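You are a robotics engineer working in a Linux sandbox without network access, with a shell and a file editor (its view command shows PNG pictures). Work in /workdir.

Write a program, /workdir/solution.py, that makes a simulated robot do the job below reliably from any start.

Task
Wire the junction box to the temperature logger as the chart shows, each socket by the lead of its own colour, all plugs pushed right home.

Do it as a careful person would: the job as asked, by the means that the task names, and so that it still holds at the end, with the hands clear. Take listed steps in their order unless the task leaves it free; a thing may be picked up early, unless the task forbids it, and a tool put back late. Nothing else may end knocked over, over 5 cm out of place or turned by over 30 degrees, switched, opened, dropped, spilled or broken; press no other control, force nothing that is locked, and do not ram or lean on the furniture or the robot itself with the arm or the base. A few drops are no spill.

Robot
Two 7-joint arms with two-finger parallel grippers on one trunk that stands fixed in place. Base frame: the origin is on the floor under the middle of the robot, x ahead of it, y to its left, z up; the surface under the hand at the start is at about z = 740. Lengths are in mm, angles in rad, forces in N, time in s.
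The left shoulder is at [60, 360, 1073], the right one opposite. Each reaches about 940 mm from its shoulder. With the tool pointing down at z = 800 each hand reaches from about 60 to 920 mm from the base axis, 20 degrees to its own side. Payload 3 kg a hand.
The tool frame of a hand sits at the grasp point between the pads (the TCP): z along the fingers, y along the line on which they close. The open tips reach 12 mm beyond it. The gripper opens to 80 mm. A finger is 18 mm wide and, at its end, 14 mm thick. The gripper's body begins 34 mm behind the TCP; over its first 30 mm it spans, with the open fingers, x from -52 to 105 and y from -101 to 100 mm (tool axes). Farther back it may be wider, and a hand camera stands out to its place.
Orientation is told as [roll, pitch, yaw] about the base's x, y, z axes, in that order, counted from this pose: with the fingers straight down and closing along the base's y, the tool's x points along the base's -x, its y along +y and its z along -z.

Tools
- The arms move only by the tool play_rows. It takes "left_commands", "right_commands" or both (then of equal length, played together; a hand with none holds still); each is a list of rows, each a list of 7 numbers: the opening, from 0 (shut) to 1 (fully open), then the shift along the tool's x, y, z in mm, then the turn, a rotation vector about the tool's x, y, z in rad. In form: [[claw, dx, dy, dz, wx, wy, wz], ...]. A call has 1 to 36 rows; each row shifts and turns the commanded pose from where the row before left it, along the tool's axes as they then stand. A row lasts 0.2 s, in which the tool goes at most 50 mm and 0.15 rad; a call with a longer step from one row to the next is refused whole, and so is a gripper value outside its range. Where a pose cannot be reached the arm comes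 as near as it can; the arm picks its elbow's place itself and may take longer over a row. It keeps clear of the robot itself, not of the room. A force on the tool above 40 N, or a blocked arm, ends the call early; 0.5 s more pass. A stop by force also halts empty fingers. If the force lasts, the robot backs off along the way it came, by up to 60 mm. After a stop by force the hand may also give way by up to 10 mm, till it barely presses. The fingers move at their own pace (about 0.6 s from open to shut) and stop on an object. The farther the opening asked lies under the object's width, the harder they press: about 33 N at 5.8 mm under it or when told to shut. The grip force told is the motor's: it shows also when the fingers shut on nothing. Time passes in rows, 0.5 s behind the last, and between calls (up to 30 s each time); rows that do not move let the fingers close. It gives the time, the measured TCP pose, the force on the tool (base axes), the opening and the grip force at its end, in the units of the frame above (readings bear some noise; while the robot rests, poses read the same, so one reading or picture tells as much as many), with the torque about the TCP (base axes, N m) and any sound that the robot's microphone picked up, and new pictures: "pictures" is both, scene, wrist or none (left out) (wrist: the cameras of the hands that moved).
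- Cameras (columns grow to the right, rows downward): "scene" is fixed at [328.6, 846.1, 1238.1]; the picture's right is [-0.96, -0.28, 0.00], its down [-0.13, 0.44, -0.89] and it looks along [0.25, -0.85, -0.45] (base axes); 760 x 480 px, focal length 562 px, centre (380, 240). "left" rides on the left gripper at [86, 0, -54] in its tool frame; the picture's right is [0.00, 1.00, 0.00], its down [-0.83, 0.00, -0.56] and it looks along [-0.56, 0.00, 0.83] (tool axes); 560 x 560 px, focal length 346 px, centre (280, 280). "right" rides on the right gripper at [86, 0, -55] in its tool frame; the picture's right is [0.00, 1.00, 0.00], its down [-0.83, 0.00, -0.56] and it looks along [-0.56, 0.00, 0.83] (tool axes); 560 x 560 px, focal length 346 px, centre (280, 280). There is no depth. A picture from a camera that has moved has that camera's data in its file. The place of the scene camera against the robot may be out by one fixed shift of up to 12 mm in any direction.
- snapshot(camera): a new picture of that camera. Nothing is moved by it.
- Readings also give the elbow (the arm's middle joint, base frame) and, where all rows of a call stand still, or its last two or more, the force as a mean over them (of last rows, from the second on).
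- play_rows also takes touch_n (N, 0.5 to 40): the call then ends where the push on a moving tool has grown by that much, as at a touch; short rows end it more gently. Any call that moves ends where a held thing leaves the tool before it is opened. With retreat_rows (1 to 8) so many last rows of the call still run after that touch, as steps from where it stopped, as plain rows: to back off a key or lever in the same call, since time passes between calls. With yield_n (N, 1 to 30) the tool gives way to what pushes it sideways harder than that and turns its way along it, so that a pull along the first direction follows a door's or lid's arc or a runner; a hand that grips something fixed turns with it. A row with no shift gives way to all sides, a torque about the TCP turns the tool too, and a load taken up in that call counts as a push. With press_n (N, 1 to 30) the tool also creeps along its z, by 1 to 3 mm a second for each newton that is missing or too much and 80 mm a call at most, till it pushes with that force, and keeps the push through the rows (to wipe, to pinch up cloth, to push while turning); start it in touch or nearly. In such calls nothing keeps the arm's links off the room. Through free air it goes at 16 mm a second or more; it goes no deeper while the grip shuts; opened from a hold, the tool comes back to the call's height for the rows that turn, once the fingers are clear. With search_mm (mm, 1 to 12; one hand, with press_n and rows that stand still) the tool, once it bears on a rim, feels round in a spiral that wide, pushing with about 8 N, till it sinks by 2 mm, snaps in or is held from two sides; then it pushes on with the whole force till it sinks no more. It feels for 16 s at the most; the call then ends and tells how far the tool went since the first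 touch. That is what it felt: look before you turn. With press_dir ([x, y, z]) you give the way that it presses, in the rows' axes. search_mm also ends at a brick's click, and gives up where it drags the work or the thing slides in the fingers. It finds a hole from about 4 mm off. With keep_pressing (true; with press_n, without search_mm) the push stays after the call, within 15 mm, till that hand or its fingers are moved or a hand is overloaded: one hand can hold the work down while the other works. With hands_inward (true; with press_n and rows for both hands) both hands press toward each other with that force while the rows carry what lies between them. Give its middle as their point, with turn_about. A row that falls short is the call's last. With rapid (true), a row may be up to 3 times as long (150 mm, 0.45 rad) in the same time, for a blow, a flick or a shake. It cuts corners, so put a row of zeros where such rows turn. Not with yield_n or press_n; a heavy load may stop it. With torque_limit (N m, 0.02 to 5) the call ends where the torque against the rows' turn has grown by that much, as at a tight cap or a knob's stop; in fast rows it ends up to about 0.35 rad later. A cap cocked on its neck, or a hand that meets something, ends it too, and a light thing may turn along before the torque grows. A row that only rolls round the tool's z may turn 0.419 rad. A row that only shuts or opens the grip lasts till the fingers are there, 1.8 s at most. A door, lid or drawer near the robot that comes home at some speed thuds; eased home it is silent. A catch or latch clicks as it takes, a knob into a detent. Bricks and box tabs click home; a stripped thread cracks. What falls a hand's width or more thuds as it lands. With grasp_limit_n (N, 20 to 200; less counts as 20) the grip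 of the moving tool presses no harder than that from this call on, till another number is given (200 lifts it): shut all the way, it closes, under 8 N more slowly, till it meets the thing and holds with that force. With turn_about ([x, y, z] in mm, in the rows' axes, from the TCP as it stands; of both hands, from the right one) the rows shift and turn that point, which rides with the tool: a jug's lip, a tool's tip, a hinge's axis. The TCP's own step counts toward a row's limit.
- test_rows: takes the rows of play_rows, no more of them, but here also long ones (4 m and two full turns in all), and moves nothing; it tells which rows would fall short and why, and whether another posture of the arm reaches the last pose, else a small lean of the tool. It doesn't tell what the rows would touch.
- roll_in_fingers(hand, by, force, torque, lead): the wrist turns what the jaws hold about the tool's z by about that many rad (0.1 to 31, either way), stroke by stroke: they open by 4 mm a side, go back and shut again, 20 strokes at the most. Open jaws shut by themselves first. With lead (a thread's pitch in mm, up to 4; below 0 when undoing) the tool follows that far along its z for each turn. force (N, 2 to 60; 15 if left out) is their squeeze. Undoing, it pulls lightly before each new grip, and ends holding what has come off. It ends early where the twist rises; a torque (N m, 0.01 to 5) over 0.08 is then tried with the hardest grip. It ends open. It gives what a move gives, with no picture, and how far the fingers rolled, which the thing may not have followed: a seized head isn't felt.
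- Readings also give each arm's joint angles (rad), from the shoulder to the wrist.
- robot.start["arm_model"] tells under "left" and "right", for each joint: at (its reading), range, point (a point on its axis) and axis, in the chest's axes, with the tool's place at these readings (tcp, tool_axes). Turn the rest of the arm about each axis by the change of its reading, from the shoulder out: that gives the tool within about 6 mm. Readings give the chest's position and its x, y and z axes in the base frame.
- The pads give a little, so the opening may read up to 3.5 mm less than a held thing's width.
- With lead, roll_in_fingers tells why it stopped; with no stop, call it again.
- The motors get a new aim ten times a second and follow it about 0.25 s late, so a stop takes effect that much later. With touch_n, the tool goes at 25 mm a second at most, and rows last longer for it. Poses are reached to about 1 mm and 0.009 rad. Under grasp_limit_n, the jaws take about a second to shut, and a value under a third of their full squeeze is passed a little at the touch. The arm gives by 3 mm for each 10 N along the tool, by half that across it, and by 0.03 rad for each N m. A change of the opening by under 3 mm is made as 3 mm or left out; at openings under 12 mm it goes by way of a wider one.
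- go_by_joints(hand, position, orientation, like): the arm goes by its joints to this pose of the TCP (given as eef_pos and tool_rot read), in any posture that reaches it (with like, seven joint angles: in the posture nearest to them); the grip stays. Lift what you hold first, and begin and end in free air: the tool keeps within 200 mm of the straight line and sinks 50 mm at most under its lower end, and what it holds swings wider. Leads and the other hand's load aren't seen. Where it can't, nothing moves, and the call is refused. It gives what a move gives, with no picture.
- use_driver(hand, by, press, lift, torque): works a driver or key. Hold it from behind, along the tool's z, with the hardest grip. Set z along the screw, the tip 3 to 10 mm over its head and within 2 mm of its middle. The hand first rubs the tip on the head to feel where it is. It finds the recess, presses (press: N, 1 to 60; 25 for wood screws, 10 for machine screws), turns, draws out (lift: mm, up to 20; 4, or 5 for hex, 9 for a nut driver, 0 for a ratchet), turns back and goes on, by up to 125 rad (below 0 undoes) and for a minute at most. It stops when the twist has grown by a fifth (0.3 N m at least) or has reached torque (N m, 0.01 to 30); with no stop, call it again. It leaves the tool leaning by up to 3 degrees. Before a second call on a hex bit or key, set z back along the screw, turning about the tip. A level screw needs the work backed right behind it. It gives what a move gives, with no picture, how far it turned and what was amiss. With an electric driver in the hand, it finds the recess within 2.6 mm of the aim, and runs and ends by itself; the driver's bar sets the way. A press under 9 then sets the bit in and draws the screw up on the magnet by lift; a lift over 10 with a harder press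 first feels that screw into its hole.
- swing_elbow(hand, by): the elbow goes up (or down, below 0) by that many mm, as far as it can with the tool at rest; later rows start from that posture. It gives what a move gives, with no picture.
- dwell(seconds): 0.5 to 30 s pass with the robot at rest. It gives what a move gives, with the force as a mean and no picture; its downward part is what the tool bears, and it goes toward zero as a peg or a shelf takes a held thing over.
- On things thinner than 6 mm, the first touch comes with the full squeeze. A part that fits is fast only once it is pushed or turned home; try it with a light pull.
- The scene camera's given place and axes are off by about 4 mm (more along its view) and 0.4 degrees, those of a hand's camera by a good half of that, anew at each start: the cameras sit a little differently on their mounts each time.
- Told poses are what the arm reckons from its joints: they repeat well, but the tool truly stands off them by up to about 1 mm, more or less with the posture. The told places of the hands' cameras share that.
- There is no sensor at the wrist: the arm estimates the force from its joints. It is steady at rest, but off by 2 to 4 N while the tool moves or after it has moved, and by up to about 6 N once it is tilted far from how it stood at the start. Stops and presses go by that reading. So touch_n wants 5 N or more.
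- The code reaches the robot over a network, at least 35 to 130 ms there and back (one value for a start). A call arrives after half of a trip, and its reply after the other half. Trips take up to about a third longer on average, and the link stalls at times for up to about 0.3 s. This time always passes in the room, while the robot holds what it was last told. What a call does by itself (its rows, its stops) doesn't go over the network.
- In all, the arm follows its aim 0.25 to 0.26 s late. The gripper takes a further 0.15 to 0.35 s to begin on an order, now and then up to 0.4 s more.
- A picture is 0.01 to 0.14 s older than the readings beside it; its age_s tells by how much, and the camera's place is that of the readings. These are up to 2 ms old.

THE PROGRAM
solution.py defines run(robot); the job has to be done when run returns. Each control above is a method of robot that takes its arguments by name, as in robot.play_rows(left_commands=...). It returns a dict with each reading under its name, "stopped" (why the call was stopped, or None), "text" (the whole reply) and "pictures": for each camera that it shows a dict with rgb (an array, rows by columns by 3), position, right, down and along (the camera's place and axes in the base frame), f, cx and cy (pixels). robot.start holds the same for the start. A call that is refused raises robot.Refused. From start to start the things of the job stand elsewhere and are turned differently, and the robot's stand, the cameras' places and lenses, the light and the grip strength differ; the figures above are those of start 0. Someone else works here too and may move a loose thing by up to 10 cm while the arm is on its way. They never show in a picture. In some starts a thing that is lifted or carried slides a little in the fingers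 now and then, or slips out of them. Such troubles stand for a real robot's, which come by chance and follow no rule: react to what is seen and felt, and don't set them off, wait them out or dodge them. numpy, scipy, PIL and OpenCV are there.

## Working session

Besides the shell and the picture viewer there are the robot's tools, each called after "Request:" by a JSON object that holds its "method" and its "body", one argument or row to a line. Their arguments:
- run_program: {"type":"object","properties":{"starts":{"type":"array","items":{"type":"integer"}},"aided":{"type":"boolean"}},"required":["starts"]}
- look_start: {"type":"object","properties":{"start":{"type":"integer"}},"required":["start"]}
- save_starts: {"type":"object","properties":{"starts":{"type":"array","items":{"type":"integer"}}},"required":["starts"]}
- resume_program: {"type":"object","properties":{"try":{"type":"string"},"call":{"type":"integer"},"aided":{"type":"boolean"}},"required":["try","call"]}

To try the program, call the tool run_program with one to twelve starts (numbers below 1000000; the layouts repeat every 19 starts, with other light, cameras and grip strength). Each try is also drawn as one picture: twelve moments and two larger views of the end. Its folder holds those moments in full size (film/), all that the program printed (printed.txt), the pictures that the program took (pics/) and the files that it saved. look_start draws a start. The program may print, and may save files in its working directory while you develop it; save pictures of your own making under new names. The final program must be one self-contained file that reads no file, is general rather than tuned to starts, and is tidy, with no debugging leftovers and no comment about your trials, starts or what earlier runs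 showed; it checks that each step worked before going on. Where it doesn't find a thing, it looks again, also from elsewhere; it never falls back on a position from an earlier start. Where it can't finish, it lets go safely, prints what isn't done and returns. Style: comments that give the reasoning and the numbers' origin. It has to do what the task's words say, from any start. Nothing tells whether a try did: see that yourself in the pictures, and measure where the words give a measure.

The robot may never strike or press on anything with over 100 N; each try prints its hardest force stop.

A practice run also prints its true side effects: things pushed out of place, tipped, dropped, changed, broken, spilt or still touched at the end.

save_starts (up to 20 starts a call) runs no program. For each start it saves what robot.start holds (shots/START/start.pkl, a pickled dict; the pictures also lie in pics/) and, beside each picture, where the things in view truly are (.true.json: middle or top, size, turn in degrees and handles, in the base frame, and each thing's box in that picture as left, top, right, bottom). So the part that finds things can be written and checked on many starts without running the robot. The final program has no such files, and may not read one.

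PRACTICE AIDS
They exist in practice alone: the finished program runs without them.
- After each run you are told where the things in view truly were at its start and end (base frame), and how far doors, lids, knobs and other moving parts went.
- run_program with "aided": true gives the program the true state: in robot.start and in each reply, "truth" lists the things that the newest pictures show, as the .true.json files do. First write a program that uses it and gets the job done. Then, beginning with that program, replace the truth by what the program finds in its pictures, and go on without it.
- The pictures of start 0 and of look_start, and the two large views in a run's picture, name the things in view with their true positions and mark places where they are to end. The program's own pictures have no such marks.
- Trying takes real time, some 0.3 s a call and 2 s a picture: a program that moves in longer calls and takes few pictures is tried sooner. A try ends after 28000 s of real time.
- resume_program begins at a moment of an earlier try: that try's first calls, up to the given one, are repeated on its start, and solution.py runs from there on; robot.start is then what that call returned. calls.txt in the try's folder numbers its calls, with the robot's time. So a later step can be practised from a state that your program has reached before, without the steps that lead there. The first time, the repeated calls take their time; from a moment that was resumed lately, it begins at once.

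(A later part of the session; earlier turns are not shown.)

```bash
cd /workdir && wc -l src/*.py && cat src/a_head.py src/b_vis.py
```

```text
   71 src/a_head.py
  210 src/b_vis.py
  251 src/c_sock.py
  136 src/d_hand.py
  456 src/e_job.py
   31 src/z_dev.py
 1155 total
"""Wire the junction box to the temperature logger as the chart shows.

The hands' cameras find the two rows of sockets, read the chart and find the plugs.
Each plug is gripped by its sides, lined up with its socket from pictures that show
both at once, pushed in till it snaps, and checked in a picture afterwards.

Lengths are in mm, forces in N and angles in degrees, all in the base frame.
"""
from collections import namedtuple

import cv2
import numpy as np
from scipy.optimize import least_squares, linear_sum_assignment
from scipy.spatial.transform import Rotation

# ---- The kit, as measured in close pictures and by touch ----
MAT_Z = 750.0                        # top of the mat on which everything lies
BOX_TOP = MAT_Z + 58
SOCKET_Z = MAT_Z + 25
PITCH = 55.0                         # from one socket to the next
HOLES = ((5.55, 2.6), (-5.55, 3.0))  # (place to the left, radius) of a socket's holes
RING = 0.45                          # width of the pale ring round a hole
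CHANNELS = 6
# A plug's frame sits in the middle of its label: x toward the pins, z out of the label.
LABEL = 8.0                          # half the side of the square label
NOSE, FLANK, THICK = 16.75, 12.5, 13.0   # body: half length, half width, thickness
PIN = 15.0                           # the pins stand out in front of the body
DEPTH = 13.5                         # and go this far into a socket
RELIEF = 10.0                        # the black sleeve behind it
LEAD = 550.0                         # cord between the two sleeves
LYING_Z = MAT_Z + THICK              # height of the label on the mat
SEATED_Z = SOCKET_Z + THICK / 2      # and in a socket
# Hue ranges once the mat is balanced to grey; the fifth lead is black.
HUES = {'green': (100, 170), 'pink': (318, 368), 'orange': (10, 48), 'purple': (240, 305)}
COLOURS = (*HUES, 'black')

UP = np.array([0.0, 0.0, 1.0])


def turn(axis, degrees):
    return Rotation.from_euler(axis, degrees, degrees=True).as_matrix()


def heading(yaw):
    return np.array([np.cos(np.radians(yaw)), np.sin(np.radians(yaw)), 0.0])


def wrap(degrees):
    return (degrees + 180) % 360 - 180


def apart(a, b):
    """Distance between two points as seen from above."""
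    return float(np.hypot(a[0] - b[0], a[1] - b[1]))


def at_height(point, z):
    return np.array([point[0], point[1], z], float)


def lattice(xs, ys, zs):
    return np.stack(np.meshgrid(xs, ys, zs, indexing='ij'), -1).reshape(-1, 3).astype(float)


def peaks(score, floor, spacing):
    """Indices of the local maxima above floor, best first."""
    top = cv2.dilate(score, np.ones((spacing, spacing), np.uint8))
    found = np.argwhere((score >= top) & (score > floor))
    return sorted(map(tuple, found), key=lambda index: -score[index])


# ---------------------------------------------------------------- pictures

class Picture:
    """One picture with its camera, balanced so that the usual grey in it is (1, 1, 1)."""

    def __init__(self, shot, shift=0.0):
        self.eye = np.array(shot['position'], float) + shift
        self.axes = np.array([shot['right'], shot['down'], shot['along']], float)
        self.f = shot['f']
        self.centre = np.array([shot['cx'], shot['cy']]) - 0.5   # pixel centres are whole
        rgb = shot['rgb'].astype(np.float32) + 4                 # keeps logarithms tame
        some = rgb[::4, ::4].reshape(-1, 3)
        grey = some[some.min(1) > 0.7 * some.max(1)]
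        cast = np.median(grey / grey[:, 1:2], axis=0)
        self.rgb = (rgb / (cast * np.median(grey[:, 1]))).astype(np.float32)
        # Labels are white on colour, so they stand out best in the weakest channel;
        # holes are black on colour, so they do in the strongest.
        self.pale, self.bright = self.rgb.min(2), self.rgb.max(2)

    def pixel(self, points):
        local = (np.asarray(points, float) - self.eye) @ self.axes.T
        return self.centre + self.f * local[..., :2] / np.maximum(local[..., 2:], 1e-3)

    def ray(self, pixels):
        flat = (np.asarray(pixels, float) - self.centre) / self.f
        return flat @ self.axes[:2] + self.axes[2]

    def slide(self, point, z):
        """The point at height z that looks as if it were at the given one."""
        return self.eye + (point - self.eye) * (z - self.eye[2]) / (point[2] - self.eye[2])

    def shows(self, points, margin=3):
        pixels = self.pixel(points)
        size = np.array(self.pale.shape[::-1])
        return np.all((pixels >= margin) & (pixels < size - margin), axis=-1)

    def sample(self, image, points):
        """Values of image where a 2-D array of points appears."""
        return read_at(image, self.pixel(points))

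    def ground(self, z, around=None, half=(200, 360)):
        """A level 1 mm grid at height z; by default round the middle of the view."""
        if around is None:
            around = self.slide(self.eye + self.axes[2], z)
        xs, ys = (np.arange(-h, h + 1) + c for h, c in zip(half, around))
        return lattice(xs, ys, [z]).reshape(len(xs), len(ys), 3)


def read_at(image, pixels):
    pixels = np.clip(pixels, -1e4, 1e4).astype(np.float32)
    return cv2.remap(image, pixels[..., 0], pixels[..., 1], cv2.INTER_LINEAR,
                     borderMode=cv2.BORDER_REPLICATE)


def colour_masks(rgb, dark):
    """Where each lead's colour shows. Black is what is dull and no brighter than dark."""
    hsv = cv2.cvtColor(np.ascontiguousarray(rgb, np.float32), cv2.COLOR_RGB2HSV)
    vivid = hsv[..., 1] > 0.22       # pink, the palest, reads 0.32 and more; greys under 0.15
    masks = {name: vivid & ((hsv[..., 0] - low) % 360 < high - low)
             for name, (low, high) in HUES.items()}
    masks['black'] = (hsv[..., 2] < dark) & (hsv[..., 1] < 0.3)
    return masks


def main_colour(rgb, dark):
    """The colour of most of these pixels, or None."""
    shares = {name: mask.mean() for name, mask in colour_masks(rgb, dark).items()}
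    name = max(shares, key=shares.get)
    return name if shares[name] > 0.6 else None


# ---------------------------------------------------------------- plugs

class Plug(namedtuple('Plug', 'colour place axes')):
    @property
    def yaw(self):
        return float(np.degrees(np.arctan2(self.axes[1, 0], self.axes[0, 0])))

    def point(self, local):
        return self.place + np.asarray(local, float) @ self.axes.T

    @property
    def tail(self):
        return self.point([-NOSE - RELIEF, 0, -THICK / 2])


def fit_label(picture, place, axes, loose_mm, loose_deg):
    """Fit the label's four edges. The guess counts as far as the two looseness figures say.

    Returns the label's place and axes and the share of its rim that was found.
    """
    sides = np.array([[1, 0, 0], [0, 1, 0], [-1, 0, 0], [0, -1, 0]], float)
    steps = np.linspace(-0.8, 0.8, 11) * LABEL
    outward = np.repeat(sides, len(steps), axis=0)
    along = np.cross(UP, outward)
    rim = LABEL * outward + np.tile(steps, 4)[:, None] * along
    loose = np.r_[np.broadcast_to(loose_mm, 3), np.radians(np.broadcast_to(loose_deg, 3))]

    def pose(change):
        return place + change[:3], axes @ Rotation.from_rotvec(change[3:]).as_matrix()

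    def pixels(change, local):
        origin, frame = pose(change)
        return picture.pixel(origin + local @ frame.T)

    light = picture.pale ** 2.2      # the lens blurs light, not picture values
    change = np.zeros(6)
    for reach_mm in (2.5, 1.5, 0.8):
        start = pixels(change, rim)
        tangent = pixels(change, rim + along) - start
        normal = tangent[:, ::-1] * [1, -1] / np.linalg.norm(tangent, axis=1)[:, None]
        per_mm = np.sum((pixels(change, rim + outward) - start) * normal, axis=1)
        normal *= np.sign(per_mm)[:, None]
        reach = max(1.5, reach_mm * np.abs(per_mm).mean())
        offsets = np.arange(-reach, reach + 0.01, 0.25)
        line = start[:, None] + offsets[None, :, None] * normal[:, None]
        inner, outer = (read_at(light, line + side * normal[:, None]) for side in (-1, 1))
        fall = np.maximum(inner - outer, 0)
        # The letter has edges of the same sense; the label's is the outermost strong one.
        strong = fall >= 0.6 * fall.max(1, keepdims=True)
        crest = strong[:, 1:-1] & (fall[:, 1:-1] >= fall[:, :-2]) & (fall[:, 1:-1] > fall[:, 2:])
        last = len(offsets) - 2 - np.argmax(crest[:, ::-1], axis=1)
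        each = np.arange(len(rim))
        near = np.abs(offsets[None] - offsets[last][:, None]) <= 1.5
        weight = near * np.maximum(fall - 0.7 * fall[each, last][:, None], 0) + 1e-9
        edge = start + (weight @ offsets / weight.sum(1))[:, None] * normal
        seen = crest.any(1) & (fall[each, last] > 0.2 * inner[each, last])

        def misses(trial):
            return np.sum((pixels(trial, rim) - edge) * normal, axis=1)

        # An edge point is good to about 0.3 px.
        change = least_squares(lambda trial: np.r_[seen * misses(trial) / 0.3, trial / loose],
                               change, loss='soft_l1', x_scale=[1, 1, 1, 0.05, 0.05, 0.05]).x
    return (*pose(change), float(np.mean(seen & (np.abs(misses(change)) < 0.8))))


def body_colour(picture, place, axes):
    """The colour that frames a label, and the brightness of the label's white."""
    face = place + lattice(np.arange(-7, 8), np.arange(-7, 8), [0]) @ axes.T
    white = np.percentile(picture.sample(picture.bright, face[None]), 85)
    frame = lattice(np.arange(-11, 12), np.arange(-11, 12), [0])
    frame = place + frame[np.abs(frame).max(1) >= 10] @ axes.T
    # The black body is about a quarter as bright as its label, the mat over a half.
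    return main_colour(picture.sample(picture.rgb, frame[None]), 0.42 * white), white


def outline_match(picture, plug, white):
    """How well body, sleeve and the start of the cord cover their colours, from -1 up."""
    parts = ((plug.colour, (-NOSE - RELIEF - 7, -NOSE - RELIEF), 1.5, (-8, -5)),
             (plug.colour, (-NOSE, NOSE), FLANK, (-THICK, 0)),
             ('black', (-NOSE - RELIEF, -NOSE), 3.3, (-9.8, -3.2)),
             (None, (-LABEL - 1, LABEL + 1), LABEL + 1, (0, 0)))
    hulls = [picture.pixel(plug.point(lattice(xs, (-half, half), zs))) for _, xs, half, zs in parts]
    low = np.clip(np.vstack(hulls).min(0), 0, np.array(picture.pale.shape[::-1]) - 2).astype(int)
    high = np.maximum(np.vstack(hulls).max(0).astype(int), low) + 2
    masks = colour_masks(picture.rgb[low[1]:high[1], low[0]:high[0]], 0.36 * white)
    drawn = np.zeros(masks['black'].shape, np.uint8)
    for index, hull in enumerate(hulls):
        cv2.fillConvexPoly(drawn, cv2.convexHull(np.rint(hull - low).astype(np.int32)), index + 1)
    # The small parts tell front from back, so they weigh as much as the body.
    shares = [2 * masks[part[0]][drawn == index + 1].mean() - 1 if np.any(drawn == index + 1) else 0
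              for index, part in enumerate(parts[:3])]
    return float(np.dot(shares, (0.2, 0.5, 0.3)))


def find_plugs(picture, z, around=None, half=(200, 360)):
    """Plugs whose labels face up at about height z."""
    ground = picture.ground(z, around, half)
    pale = np.log(picture.sample(picture.pale ** 2 / picture.bright, ground))   # colour counts as dark
    pale = cv2.morphologyEx(pale, cv2.MORPH_CLOSE, np.ones((3, 3), np.uint8))   # fills the letter
    x, y = np.mgrid[-14:15, -14:15]
    angles = range(0, 90, 10)
    scores = []
    for angle in angles:
        steps = []
        for side in range(4):
            out = heading(angle + 90 * side)
            depth, beside = x * out[0] + y * out[1], np.abs(y * out[0] - x * out[1]) < 7
            inner = beside & (depth > 3) & (depth < 7.4)
            outer = beside & (depth > 8.8) & (depth < 12)
            steps.append(cv2.filter2D(pale, -1, inner / inner.sum() - outer / outer.sum()))
        # A cord may cross one side, so the weakest side counts for less than the next.
        steps = np.sort(steps, axis=0)
        scores.append(0.4 * steps[0] + 0.6 * steps[1])
    scores = np.array(scores) * picture.shows(ground, 12)
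    plugs = []
    for index in peaks(scores.max(0), 0.3, 21)[:25]:     # pink gives the least, about 0.6
        axes = turn('z', angles[scores[:, index[0], index[1]].argmax()])
        if body_colour(picture, ground[index], axes)[0] is None:
            continue
        place, axes, found = fit_label(picture, ground[index], axes, 10, (5, 5, 15))
        colour, white = body_colour(picture, place, axes)
        if colour is None or found < 0.6:
            continue
        ways = [Plug(colour, place, axes @ turn('z', 90 * k)) for k in range(4)]
        matches = [outline_match(picture, way, white) for way in ways]
        if max(matches) > 0.25:
            plugs.append(ways[int(np.argmax(matches))])
            DBG.append((colour, place, found, float(scores.max(0)[index]), np.sort(matches)[::-1]))  # dbg
    return plugs
DBG = []  # dbg


def clutter(picture, ground):
    """1 where a cord, a plug or the bare table shows on a grid, or where the picture ends."""
    rgb = picture.sample(picture.rgb, ground)
    mat = cv2.morphologyEx(cv2.medianBlur(rgb.max(2), 5), cv2.MORPH_CLOSE, np.ones((45, 45), np.uint8))
    busy = np.any(list(colour_masks(rgb, 0.55 * mat).values()), axis=0)
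    return (busy | ~picture.shows(ground)).astype(np.float32)
```

```bash
cd /workdir && cat src/c_sock.py src/d_hand.py
```

```text
# ---------------------------------------------------------------- sockets

# What is seen at a socket's place: a free socket of this colour ('white' on the logger),
# or a plug of this colour that would be right home if the socket were there.
Sighting = namedtuple('Sighting', 'place colour plugged')


def find_sockets(picture):
    """Free sockets that face the robot, from a picture of a whole box."""
    ground = picture.ground(SOCKET_Z)
    bright = np.log(picture.bright)

    def levels(spots):
        return np.array([picture.sample(bright, ground + [0, y, z]) for y, z in spots])

    # The plate is 36 x 22. Its holes hardly show on the black one, which is told from the box.
    holes = levels([(y, 0) for y, _ in HOLES])
    plate = levels([(0, 0), (12, 0), (-12, 0), (6, 6.5), (-6, 6.5), (6, -6.5), (-6, -6.5)])
    rim = levels([(15, 0), (-15, 0), (0, 7.5), (0, -7.5)])
    around = levels([(21.5, 0), (-21.5, 0), (10, -15), (-10, -15), (21.5, 13), (-21.5, 13)])
    holed = np.minimum(plate.min(0) - holes.max(0), 0.6) + 0.2 * (plate.mean(0) - holes.mean(0))
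    black = around.min(0) - np.maximum(plate.max(0), rim.max(0))
    visible = picture.shows(ground, 25)
    sightings = []
    for score, floor in ((holed, 0.15), (black, 0.2)):
        for index in peaks((score * visible).astype(np.float32), floor, 15)[:30]:
            near = tuple(slice(max(i - 4, 0), i + 5) for i in index)
            weight = np.maximum(score[near] - 0.6 * score[index], 0)
            place = np.tensordot(weight, ground[near], 2) / weight.sum()
            paint = picture.sample(picture.rgb, place + lattice([0], (-14, -12, 12, 14), (-5, 0, 5))[None])
            colour = main_colour(paint, 0.75 * np.exp(around.min(0)[index])) or 'white'
            if (colour == 'black') == (score is black):
                sightings.append(Sighting(place, colour, False))
    return sightings


def find_holes(picture, socket, yaw):
    """The pixels of a socket's two holes in a close picture, or None.

    The socket may be 7 mm off the guess. A hole and its ring may be darker or paler than
    the plate, so each is found as the spot where the two shapes explain most of the picture.
    """
    step = 0.2
    sideways, upward = np.arange(-90, 91) * step, np.arange(-65, 66) * step
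    left = heading(yaw + 90)
    points = socket + sideways[None, :, None] * left + upward[:, None, None] * UP
    patch = np.log(picture.sample(picture.bright, points)).astype(float)
    u, v = np.mgrid[-25:26, -25:26] * step
    out = np.hypot(u, v)
    explained, shares = [], []
    for side, radius in HOLES:
        window = out < radius + 1.8
        shapes = [np.ones_like(u), u, v] + [np.tanh((r - out) / 0.45) for r in (radius, radius + RING)]
        kernels = np.zeros((5, *u.shape))
        kernels[:, window] = np.linalg.qr(np.array(shapes)[:, window].T)[0].T
        parts = np.array([cv2.filter2D(patch, -1, kernel) ** 2 for kernel in kernels])
        spread = cv2.filter2D(patch ** 2, -1, window.astype(float)) - parts[:3].sum(0)
        shift = -round(side / step)
        explained.append(np.roll(parts[3:].sum(0), shift, axis=1))
        shares.append(explained[-1] / np.roll(spread + 1e-3, shift, axis=1))
    both = np.minimum(*(cv2.dilate(share, np.ones((3, 3))) for share in shares))
    both *= (np.abs(upward) < 7)[:, None] & (np.abs(sideways) < 7)[None]
    row, column = np.unravel_index(both.argmax(), both.shape)
    DBG.append(both.max())  # dbg
    if both.max() < 0.45:
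        return None
    centres = []
    for (side, _), energy in zip(HOLES, explained):
        near = energy[row - 4:row + 5, column - 4:column + 5]
        i, j = np.add(np.unravel_index(near.argmax(), near.shape), (row - 4, column - 4))
        up, along = (0.5 * (a - c) / min(a - 2 * b + c, -1e-9)     # top of a parabola
                     for a, b, c in (energy[i - 1:i + 2, j], energy[i, j - 1:j + 2]))
        centres.append(points[i, j] + step * ((round(side / step) + along) * left + up * UP))
    return picture.pixel(centres)


def triangulate(views, guess, yaw):
    """The socket's middle from (picture, hole pixels) pairs, and the worst miss in pixels."""
    holes = np.array([side * heading(yaw + 90) for side, _ in HOLES])

    def misses(place):
        return np.ravel([picture.pixel(place + holes) - seen for picture, seen in views])

    # Holes are found to about 0.15 px; the guess is good to about 3 mm.
    place = least_squares(lambda p: np.r_[misses(p) / 0.15, (p - guess) / 3], guess).x
    return place, float(np.abs(misses(place)).max())


class Row:
    """The sockets of one box, counted from the robot's left."""

    def __init__(self, name, colours):
        self.name = name
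        self.colours = list(colours)      # None stands for a colour that is not yet known
        self.first = None
        self.yaw = 0.0                    # the way a plug goes in
        self.plugs = {}                   # index: (colour, how far it stands out)

    def socket(self, index):
        return self.first - index * PITCH * heading(self.yaw + 90)

    @property
    def middle(self):
        return self.socket((len(self.colours) - 1) / 2)

    def standoff(self, points):
        """How far points lie in front of the box's face."""
        return (self.first - points) @ heading(self.yaw)

    def covers(self, points, margin):
        """Which points lie over the box. It is 90 deep and ends 40 beyond the last socket."""
        beside = np.abs((points - self.middle) @ heading(self.yaw + 90))
        half = PITCH * (len(self.colours) - 1) / 2 + 40
        return (beside < half + margin) & (np.abs(self.standoff(points) + 45) < 45 + margin)

    def suits(self, index, sighting):
        if sighting.plugged:
            return self.first is not None
        if self.colours[index] is None:
            return sighting.colour != 'white'
        return sighting.colour == self.colours[index]

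    def chain(self, sightings, start, end):
        """A sighting for each socket of a row between these two points, or None."""
        step = (end - start) / (len(self.colours) - 1)
        across = np.cross(UP, step / np.linalg.norm(step))
        chain = []
        for index in range(len(self.colours)):
            fitting = []
            for sighting in sightings:
                offset = sighting.place - start - index * step
                depth = offset @ across
                # A plug that is only partly in stands out by up to the length of its pins.
                if (np.linalg.norm(offset - depth * across) < 3.5 and self.suits(index, sighting)
                        and abs(depth) < (DEPTH + 3 if sighting.plugged else 6)):
                    fitting.append(sighting)
            if not fitting:
                return None
            chain.append(min(fitting, key=lambda sighting: not sighting.plugged))
        return chain

    def update(self, sightings):
        """Place the row anew if every one of its sockets is among the sightings.

        Asking for all of them is what keeps the count right when the box has been moved.
        """
        count = len(self.colours)
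        fits = []
        for start in sightings:
            for end in sightings:
                span = start.place - end.place
                length = np.linalg.norm(span)
                # A camera that sits 6 mm off its told height sees the row 3 % off its length.
                if abs(length / (PITCH * (count - 1)) - 1) > 0.04 or span[1] < 0.8 * length:
                    continue
                chain = self.chain(sightings, start.place, end.place)
                if chain and (None not in self.colours or len({s.colour for s in chain}) == count):
                    fits.append((*self.face(chain), chain))
        if not fits:
            return False
        _, self.first, self.yaw, chain = min(fits, key=lambda fit: fit[0])
        self.colours = [known or seen.colour for known, seen in zip(self.colours, chain)]
        self.plugs = {index: (seen.colour, float(self.standoff(seen.place)))
                      for index, seen in enumerate(chain) if seen.plugged}
        return True

    @staticmethod
    def face(chain):
        """Misfit, first socket and yaw of the straight row through a chain of sightings."""
        places = np.array([sighting.place for sighting in chain])
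        free = np.array([not sighting.plugged for sighting in chain])
        index = np.arange(len(chain))

        def misfit(line):
            first, step = line[:2], line[2:]
            offsets = places[:, :2] - first - index[:, None] * step
            depth = offsets @ [-step[1], step[0]] / np.linalg.norm(step)
            # A plug may stand out but cannot be in too deep, so standing out costs little.
            depth = np.where(free | (depth > 0), depth, 0.7 * np.tanh(depth))
            return np.r_[depth, offsets @ step / np.linalg.norm(step)]

        steps = np.median(np.diff(places[:, :2], axis=0), axis=0)
        fit = least_squares(misfit, np.r_[np.median(places[:, :2] - index[:, None] * steps, axis=0), steps])
        yaw = np.degrees(np.arctan2(fit.x[3], fit.x[2])) + 90
        middle = at_height(fit.x[:2] + index.mean() * fit.x[2:], SOCKET_Z)
        return fit.cost, middle + index.mean() * PITCH * heading(yaw + 90), float(yaw)


# ---------------------------------------------------------------- the chart

def read_chart(picture, behind):
    """Which channel (from 0) each colour's line ends at, or None if the chart isn't clear.

    The chart stands behind the boxes, at about the point given. It has a column of coloured
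    bars; from each a line of its colour runs to the right, to one of the channels' boxes.
    These are level with the bars, CH 1 at the top, and go on one row lower. The hand's
    camera shows it all upside down, its rows level.
    """
    columns, rows = np.meshgrid(*map(np.arange, picture.pale.shape[::-1]))
    rays = picture.ray(np.stack([columns, rows], -1))
    points = picture.eye + rays * ((behind[0] - picture.eye[0]) / np.maximum(rays[..., :1], 0.05))
    sheet = (points[..., 2] > BOX_TOP + 10) & (np.abs(points[..., 1] - behind[1]) < 230)
    if not sheet.any():
        return None
    rgb = picture.rgb / np.percentile(picture.rgb[sheet], 70, axis=0)     # the paper is 1
    masks = colour_masks(rgb, 0.5)

    # Purple and pink are found nowhere else up there; their bars tell where the column is.
    bars = []
    for colour in ('purple', 'pink'):
        solid = cv2.morphologyEx((masks[colour] & sheet).astype(np.uint8), cv2.MORPH_CLOSE, np.ones((1, 15)))
        solid = cv2.morphologyEx(solid, cv2.MORPH_OPEN, np.ones((11, 35)))       # drops the line
        boxes = cv2.connectedComponentsWithStats(solid)[2][1:]
        bars += sorted((box for box in boxes if 3 < box[2] / box[3] < 8), key=lambda box: box[4])[-1:]
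    if not bars:
        return None
    left, top, width, height, _ = np.mean(bars, axis=0)
    if left < 1.2 * width:
        return None
    column = slice(int(left + 0.05 * width), int(left + 0.6 * width))
    near = np.abs(np.arange(len(sheet)) - top - height / 2) < 6 * height
    levels, inks = [], []
    for colour in COLOURS:
        mask = masks[colour][:, column] & near[:, None]
        cover = np.convolve(mask.mean(1), np.ones(int(height) | 1), 'same')
        if cover.max() < 0.45 * height:
            return None
        levels.append(np.flatnonzero(cover > 0.9 * cover.max()).mean())
        mask[np.abs(np.arange(len(sheet)) - levels[-1]) > height / 2] = False
        inks.append(1 - np.median(rgb[:, column][mask], axis=0))
    levels = np.polyval(np.polyfit(range(len(levels)), sorted(levels, reverse=True), 2), range(CHANNELS))
    if not (np.all(np.abs(np.diff(levels) / height + 1.2) < 0.3) and height < levels[-1]):
        return None

    # The lines end 1.2 bar widths from the bars and are level for the last quarter of that.
    # Blur thins a line's ink but keeps its tint, so tints are compared as directions.
    profile = rgb[:, int(left - 1.08 * width):int(left - 0.92 * width)].mean(1)
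    lines = []
    for level in levels:
        band = profile[int(level - height / 2):int(level + height / 2) + 1]
        lines.append(1 - band[band.sum(1).argmin()] / np.median(band, axis=0))
    lines, inks = np.array(lines), np.array(inks)
    strength = np.linalg.norm(lines, axis=1)
    likeness = inks @ lines.T / np.outer(np.linalg.norm(inks, axis=1), np.maximum(strength, 0.15))
    channels = linear_sum_assignment(likeness, maximize=True)[1]
    DBG.append((likeness[range(len(COLOURS)), channels], strength))  # dbg
    if likeness[range(len(COLOURS)), channels].min() < 0.85 or np.delete(strength, channels).max() > 0.12:
        return None
    return {colour: int(channel) for colour, channel in zip(COLOURS, channels)}


# ---------------------------------------------------------------- the arms

# A hand's pose is (x, y, z, yaw, lean, roll). At (0, 0, 0) the fingers point down and the
# camera is on the robot's side; lean tips them forward, roll to the left.
DOWN = np.diag([-1.0, 1.0, -1.0])
OPENING = 32.0          # 3.5 mm of room on each side of a plug
REACH = 712.0           # from shoulder to wrist; the arm is straight at 719
FINGER_TIPS = lattice((-9, 9), (-OPENING / 2 - 14, OPENING / 2 + 14), [12])
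# The underside of the hand in tool axes: body, the block in front of it, camera.
HULL = np.vstack([lattice((-21, -10, 0, 10, 21), np.linspace(-101, 101, 102), [-34]),
                  lattice((-52, -42, -32), (-50, 0, 50), [-45]),
                  lattice(np.linspace(25, 105, 9), (-25, 25), [-34]),
                  FINGER_TIPS])


def tool_axes(pose):
    return turn('ZXY', [pose[3], pose[5], -pose[4]]) @ DOWN


def pose_of(place, axes, near_yaw):
    yaw, roll, back = Rotation.from_matrix(axes @ DOWN).as_euler('ZXY', degrees=True)
    return np.array([*place, near_yaw + wrap(yaw - near_yaw), -back, roll])


def shifted(pose, shift):
    return pose + np.r_[shift, 0, 0, 0]


def lifted(pose, z):
    return shifted(pose, max(z - pose[2], 0) * UP)


class Hand:
    """One arm, moved by absolute poses."""

    def __init__(self, robot, side):
        self.robot, self.side = robot, side
        self.sign = 1 if side == 'left' else -1
        self.shoulder = np.array(robot.start['chest position']) + [60, 360 * self.sign, 0]
        self.rest = np.array([480.0, 480 * self.sign, 950, 0, 0, 0])
        self.opening = 80.0
        self.camera_error = np.zeros(3)     # in tool axes
        self.aim = np.zeros(6)
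        self.read(robot.start)
        self.aim, self.readings = self.pose, 1

    def read(self, reply):
        self.reply = reply
        axes = Rotation.from_euler('xyz', reply[self.side + '_tool_rot']).as_matrix() @ DOWN
        self.pose = pose_of(reply[self.side + '_eef_pos'], axes, self.aim[3])
        self.force = np.array(reply[self.side + '_ft_force'], float)
        self.width = reply[self.side + '_grip_width']

    def stretch(self, pose):
        """From shoulder to wrist. That lies 207 behind the TCP and 88 off the tool's axis."""
        axis = tool_axes(pose)[:, 2]
        arm = pose[:3] - 207 * axis - self.shoulder
        along = arm @ axis
        return float(np.hypot(along, np.sqrt(arm @ arm - along ** 2) - 88))

    def reached(self, pose, spare=0.0):
        """The pose with its yaw counted as the wrist must turn to it, or None if out of reach."""
        arm = pose[:3] - self.shoulder
        bearing = np.degrees(np.arctan2(arm[1], arm[0]))
        # The last joint goes from -209 to 119 degrees, counted outward from the arm's bearing.
        twist = wrap(self.sign * (pose[3] - bearing) + 45)
        if self.stretch(pose) > REACH - spare or abs(twist) > 164 - spare / 3:
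            return None
        return np.r_[pose[:3], bearing + self.sign * (twist - 45), pose[4:]]

    def play(self, rows, **options):
        rows = [[self.opening / 80, *map(float, row)] for row in rows]
        self.read(self.robot.play_rows(**{self.side + '_commands': rows}, **options))
        return not self.reply['stopped']

    def go(self, *poses, step=40.0, free=True, **options):
        """Go straight from pose to pose. Returns False if the move ended early.

        Rows add to the robot's own hidden aim, about which the arm lands with a scatter of
        0.4 mm. So the aim is kept here and trimmed by the mean of the landings in free air.
        """
        rows, last = [], self.aim
        for pose in poses:
            change = pose - last
            count = int(max(1, np.ceil(np.linalg.norm(change[:3]) / step),
                            np.ceil(np.abs(change[3:]).sum() / 7)))      # under 0.15 rad a row
            for k in range(count):
                here, there = last + change * k / count, last + change * (k + 1) / count
                axes = tool_axes(here)
                rows.append(np.r_[(there - here)[:3] @ axes,
                                  Rotation.from_matrix(axes.T @ tool_axes(there)).as_rotvec()])
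            last = pose
        self.aim = np.array(last, float)
        went = all(self.play(rows[k:k + 36], **options) for k in range(0, len(rows), 36))
        miss = self.pose - self.aim
        log_go(self, went, miss, free)  # dbg
        if not went or (free and (np.abs(miss) > 4).any()):
            self.aim, self.readings = self.pose, 1
            return False
        if free:
            self.readings = min(self.readings + 1, 8)
            self.aim += miss / self.readings
        return True

    def travel(self, pose):
        """Go up first and down last, so as to pass 60 mm over the boxes."""
        height = BOX_TOP + 72
        if not self.go(lifted(self.aim, height), lifted(pose, height), pose):
            return self.go(lifted(self.aim, height), lifted(pose, height), pose)
        return True

    def set_opening(self, opening):
        self.opening = opening
        self.play([np.zeros(6)])
        log('   grip', opening, self.width, self.force)  # dbg

    @property
    def holds_plug(self):
        """The pads give a little, so a plug held by its sides reads 24 to 25."""
        return self.opening == 0 and 22.5 < self.width < 26

    def picture(self):
        reply = self.robot.snapshot(camera=self.side)
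        log_pic(self, reply)  # dbg
        return Picture(reply['pictures'][self.side], tool_axes(self.pose) @ self.camera_error)

    def in_tool(self, plug):
        axes = tool_axes(self.pose)
        return Plug(plug.colour, (plug.place - self.pose[:3]) @ axes, axes.T @ plug.axes)

    def pose_for(self, held, place, yaw):
        """The pose that puts a held plug's label level at this place and yaw."""
        axes = turn('z', yaw) @ held.axes.T
        return pose_of(place - axes @ held.place, axes, yaw)
```

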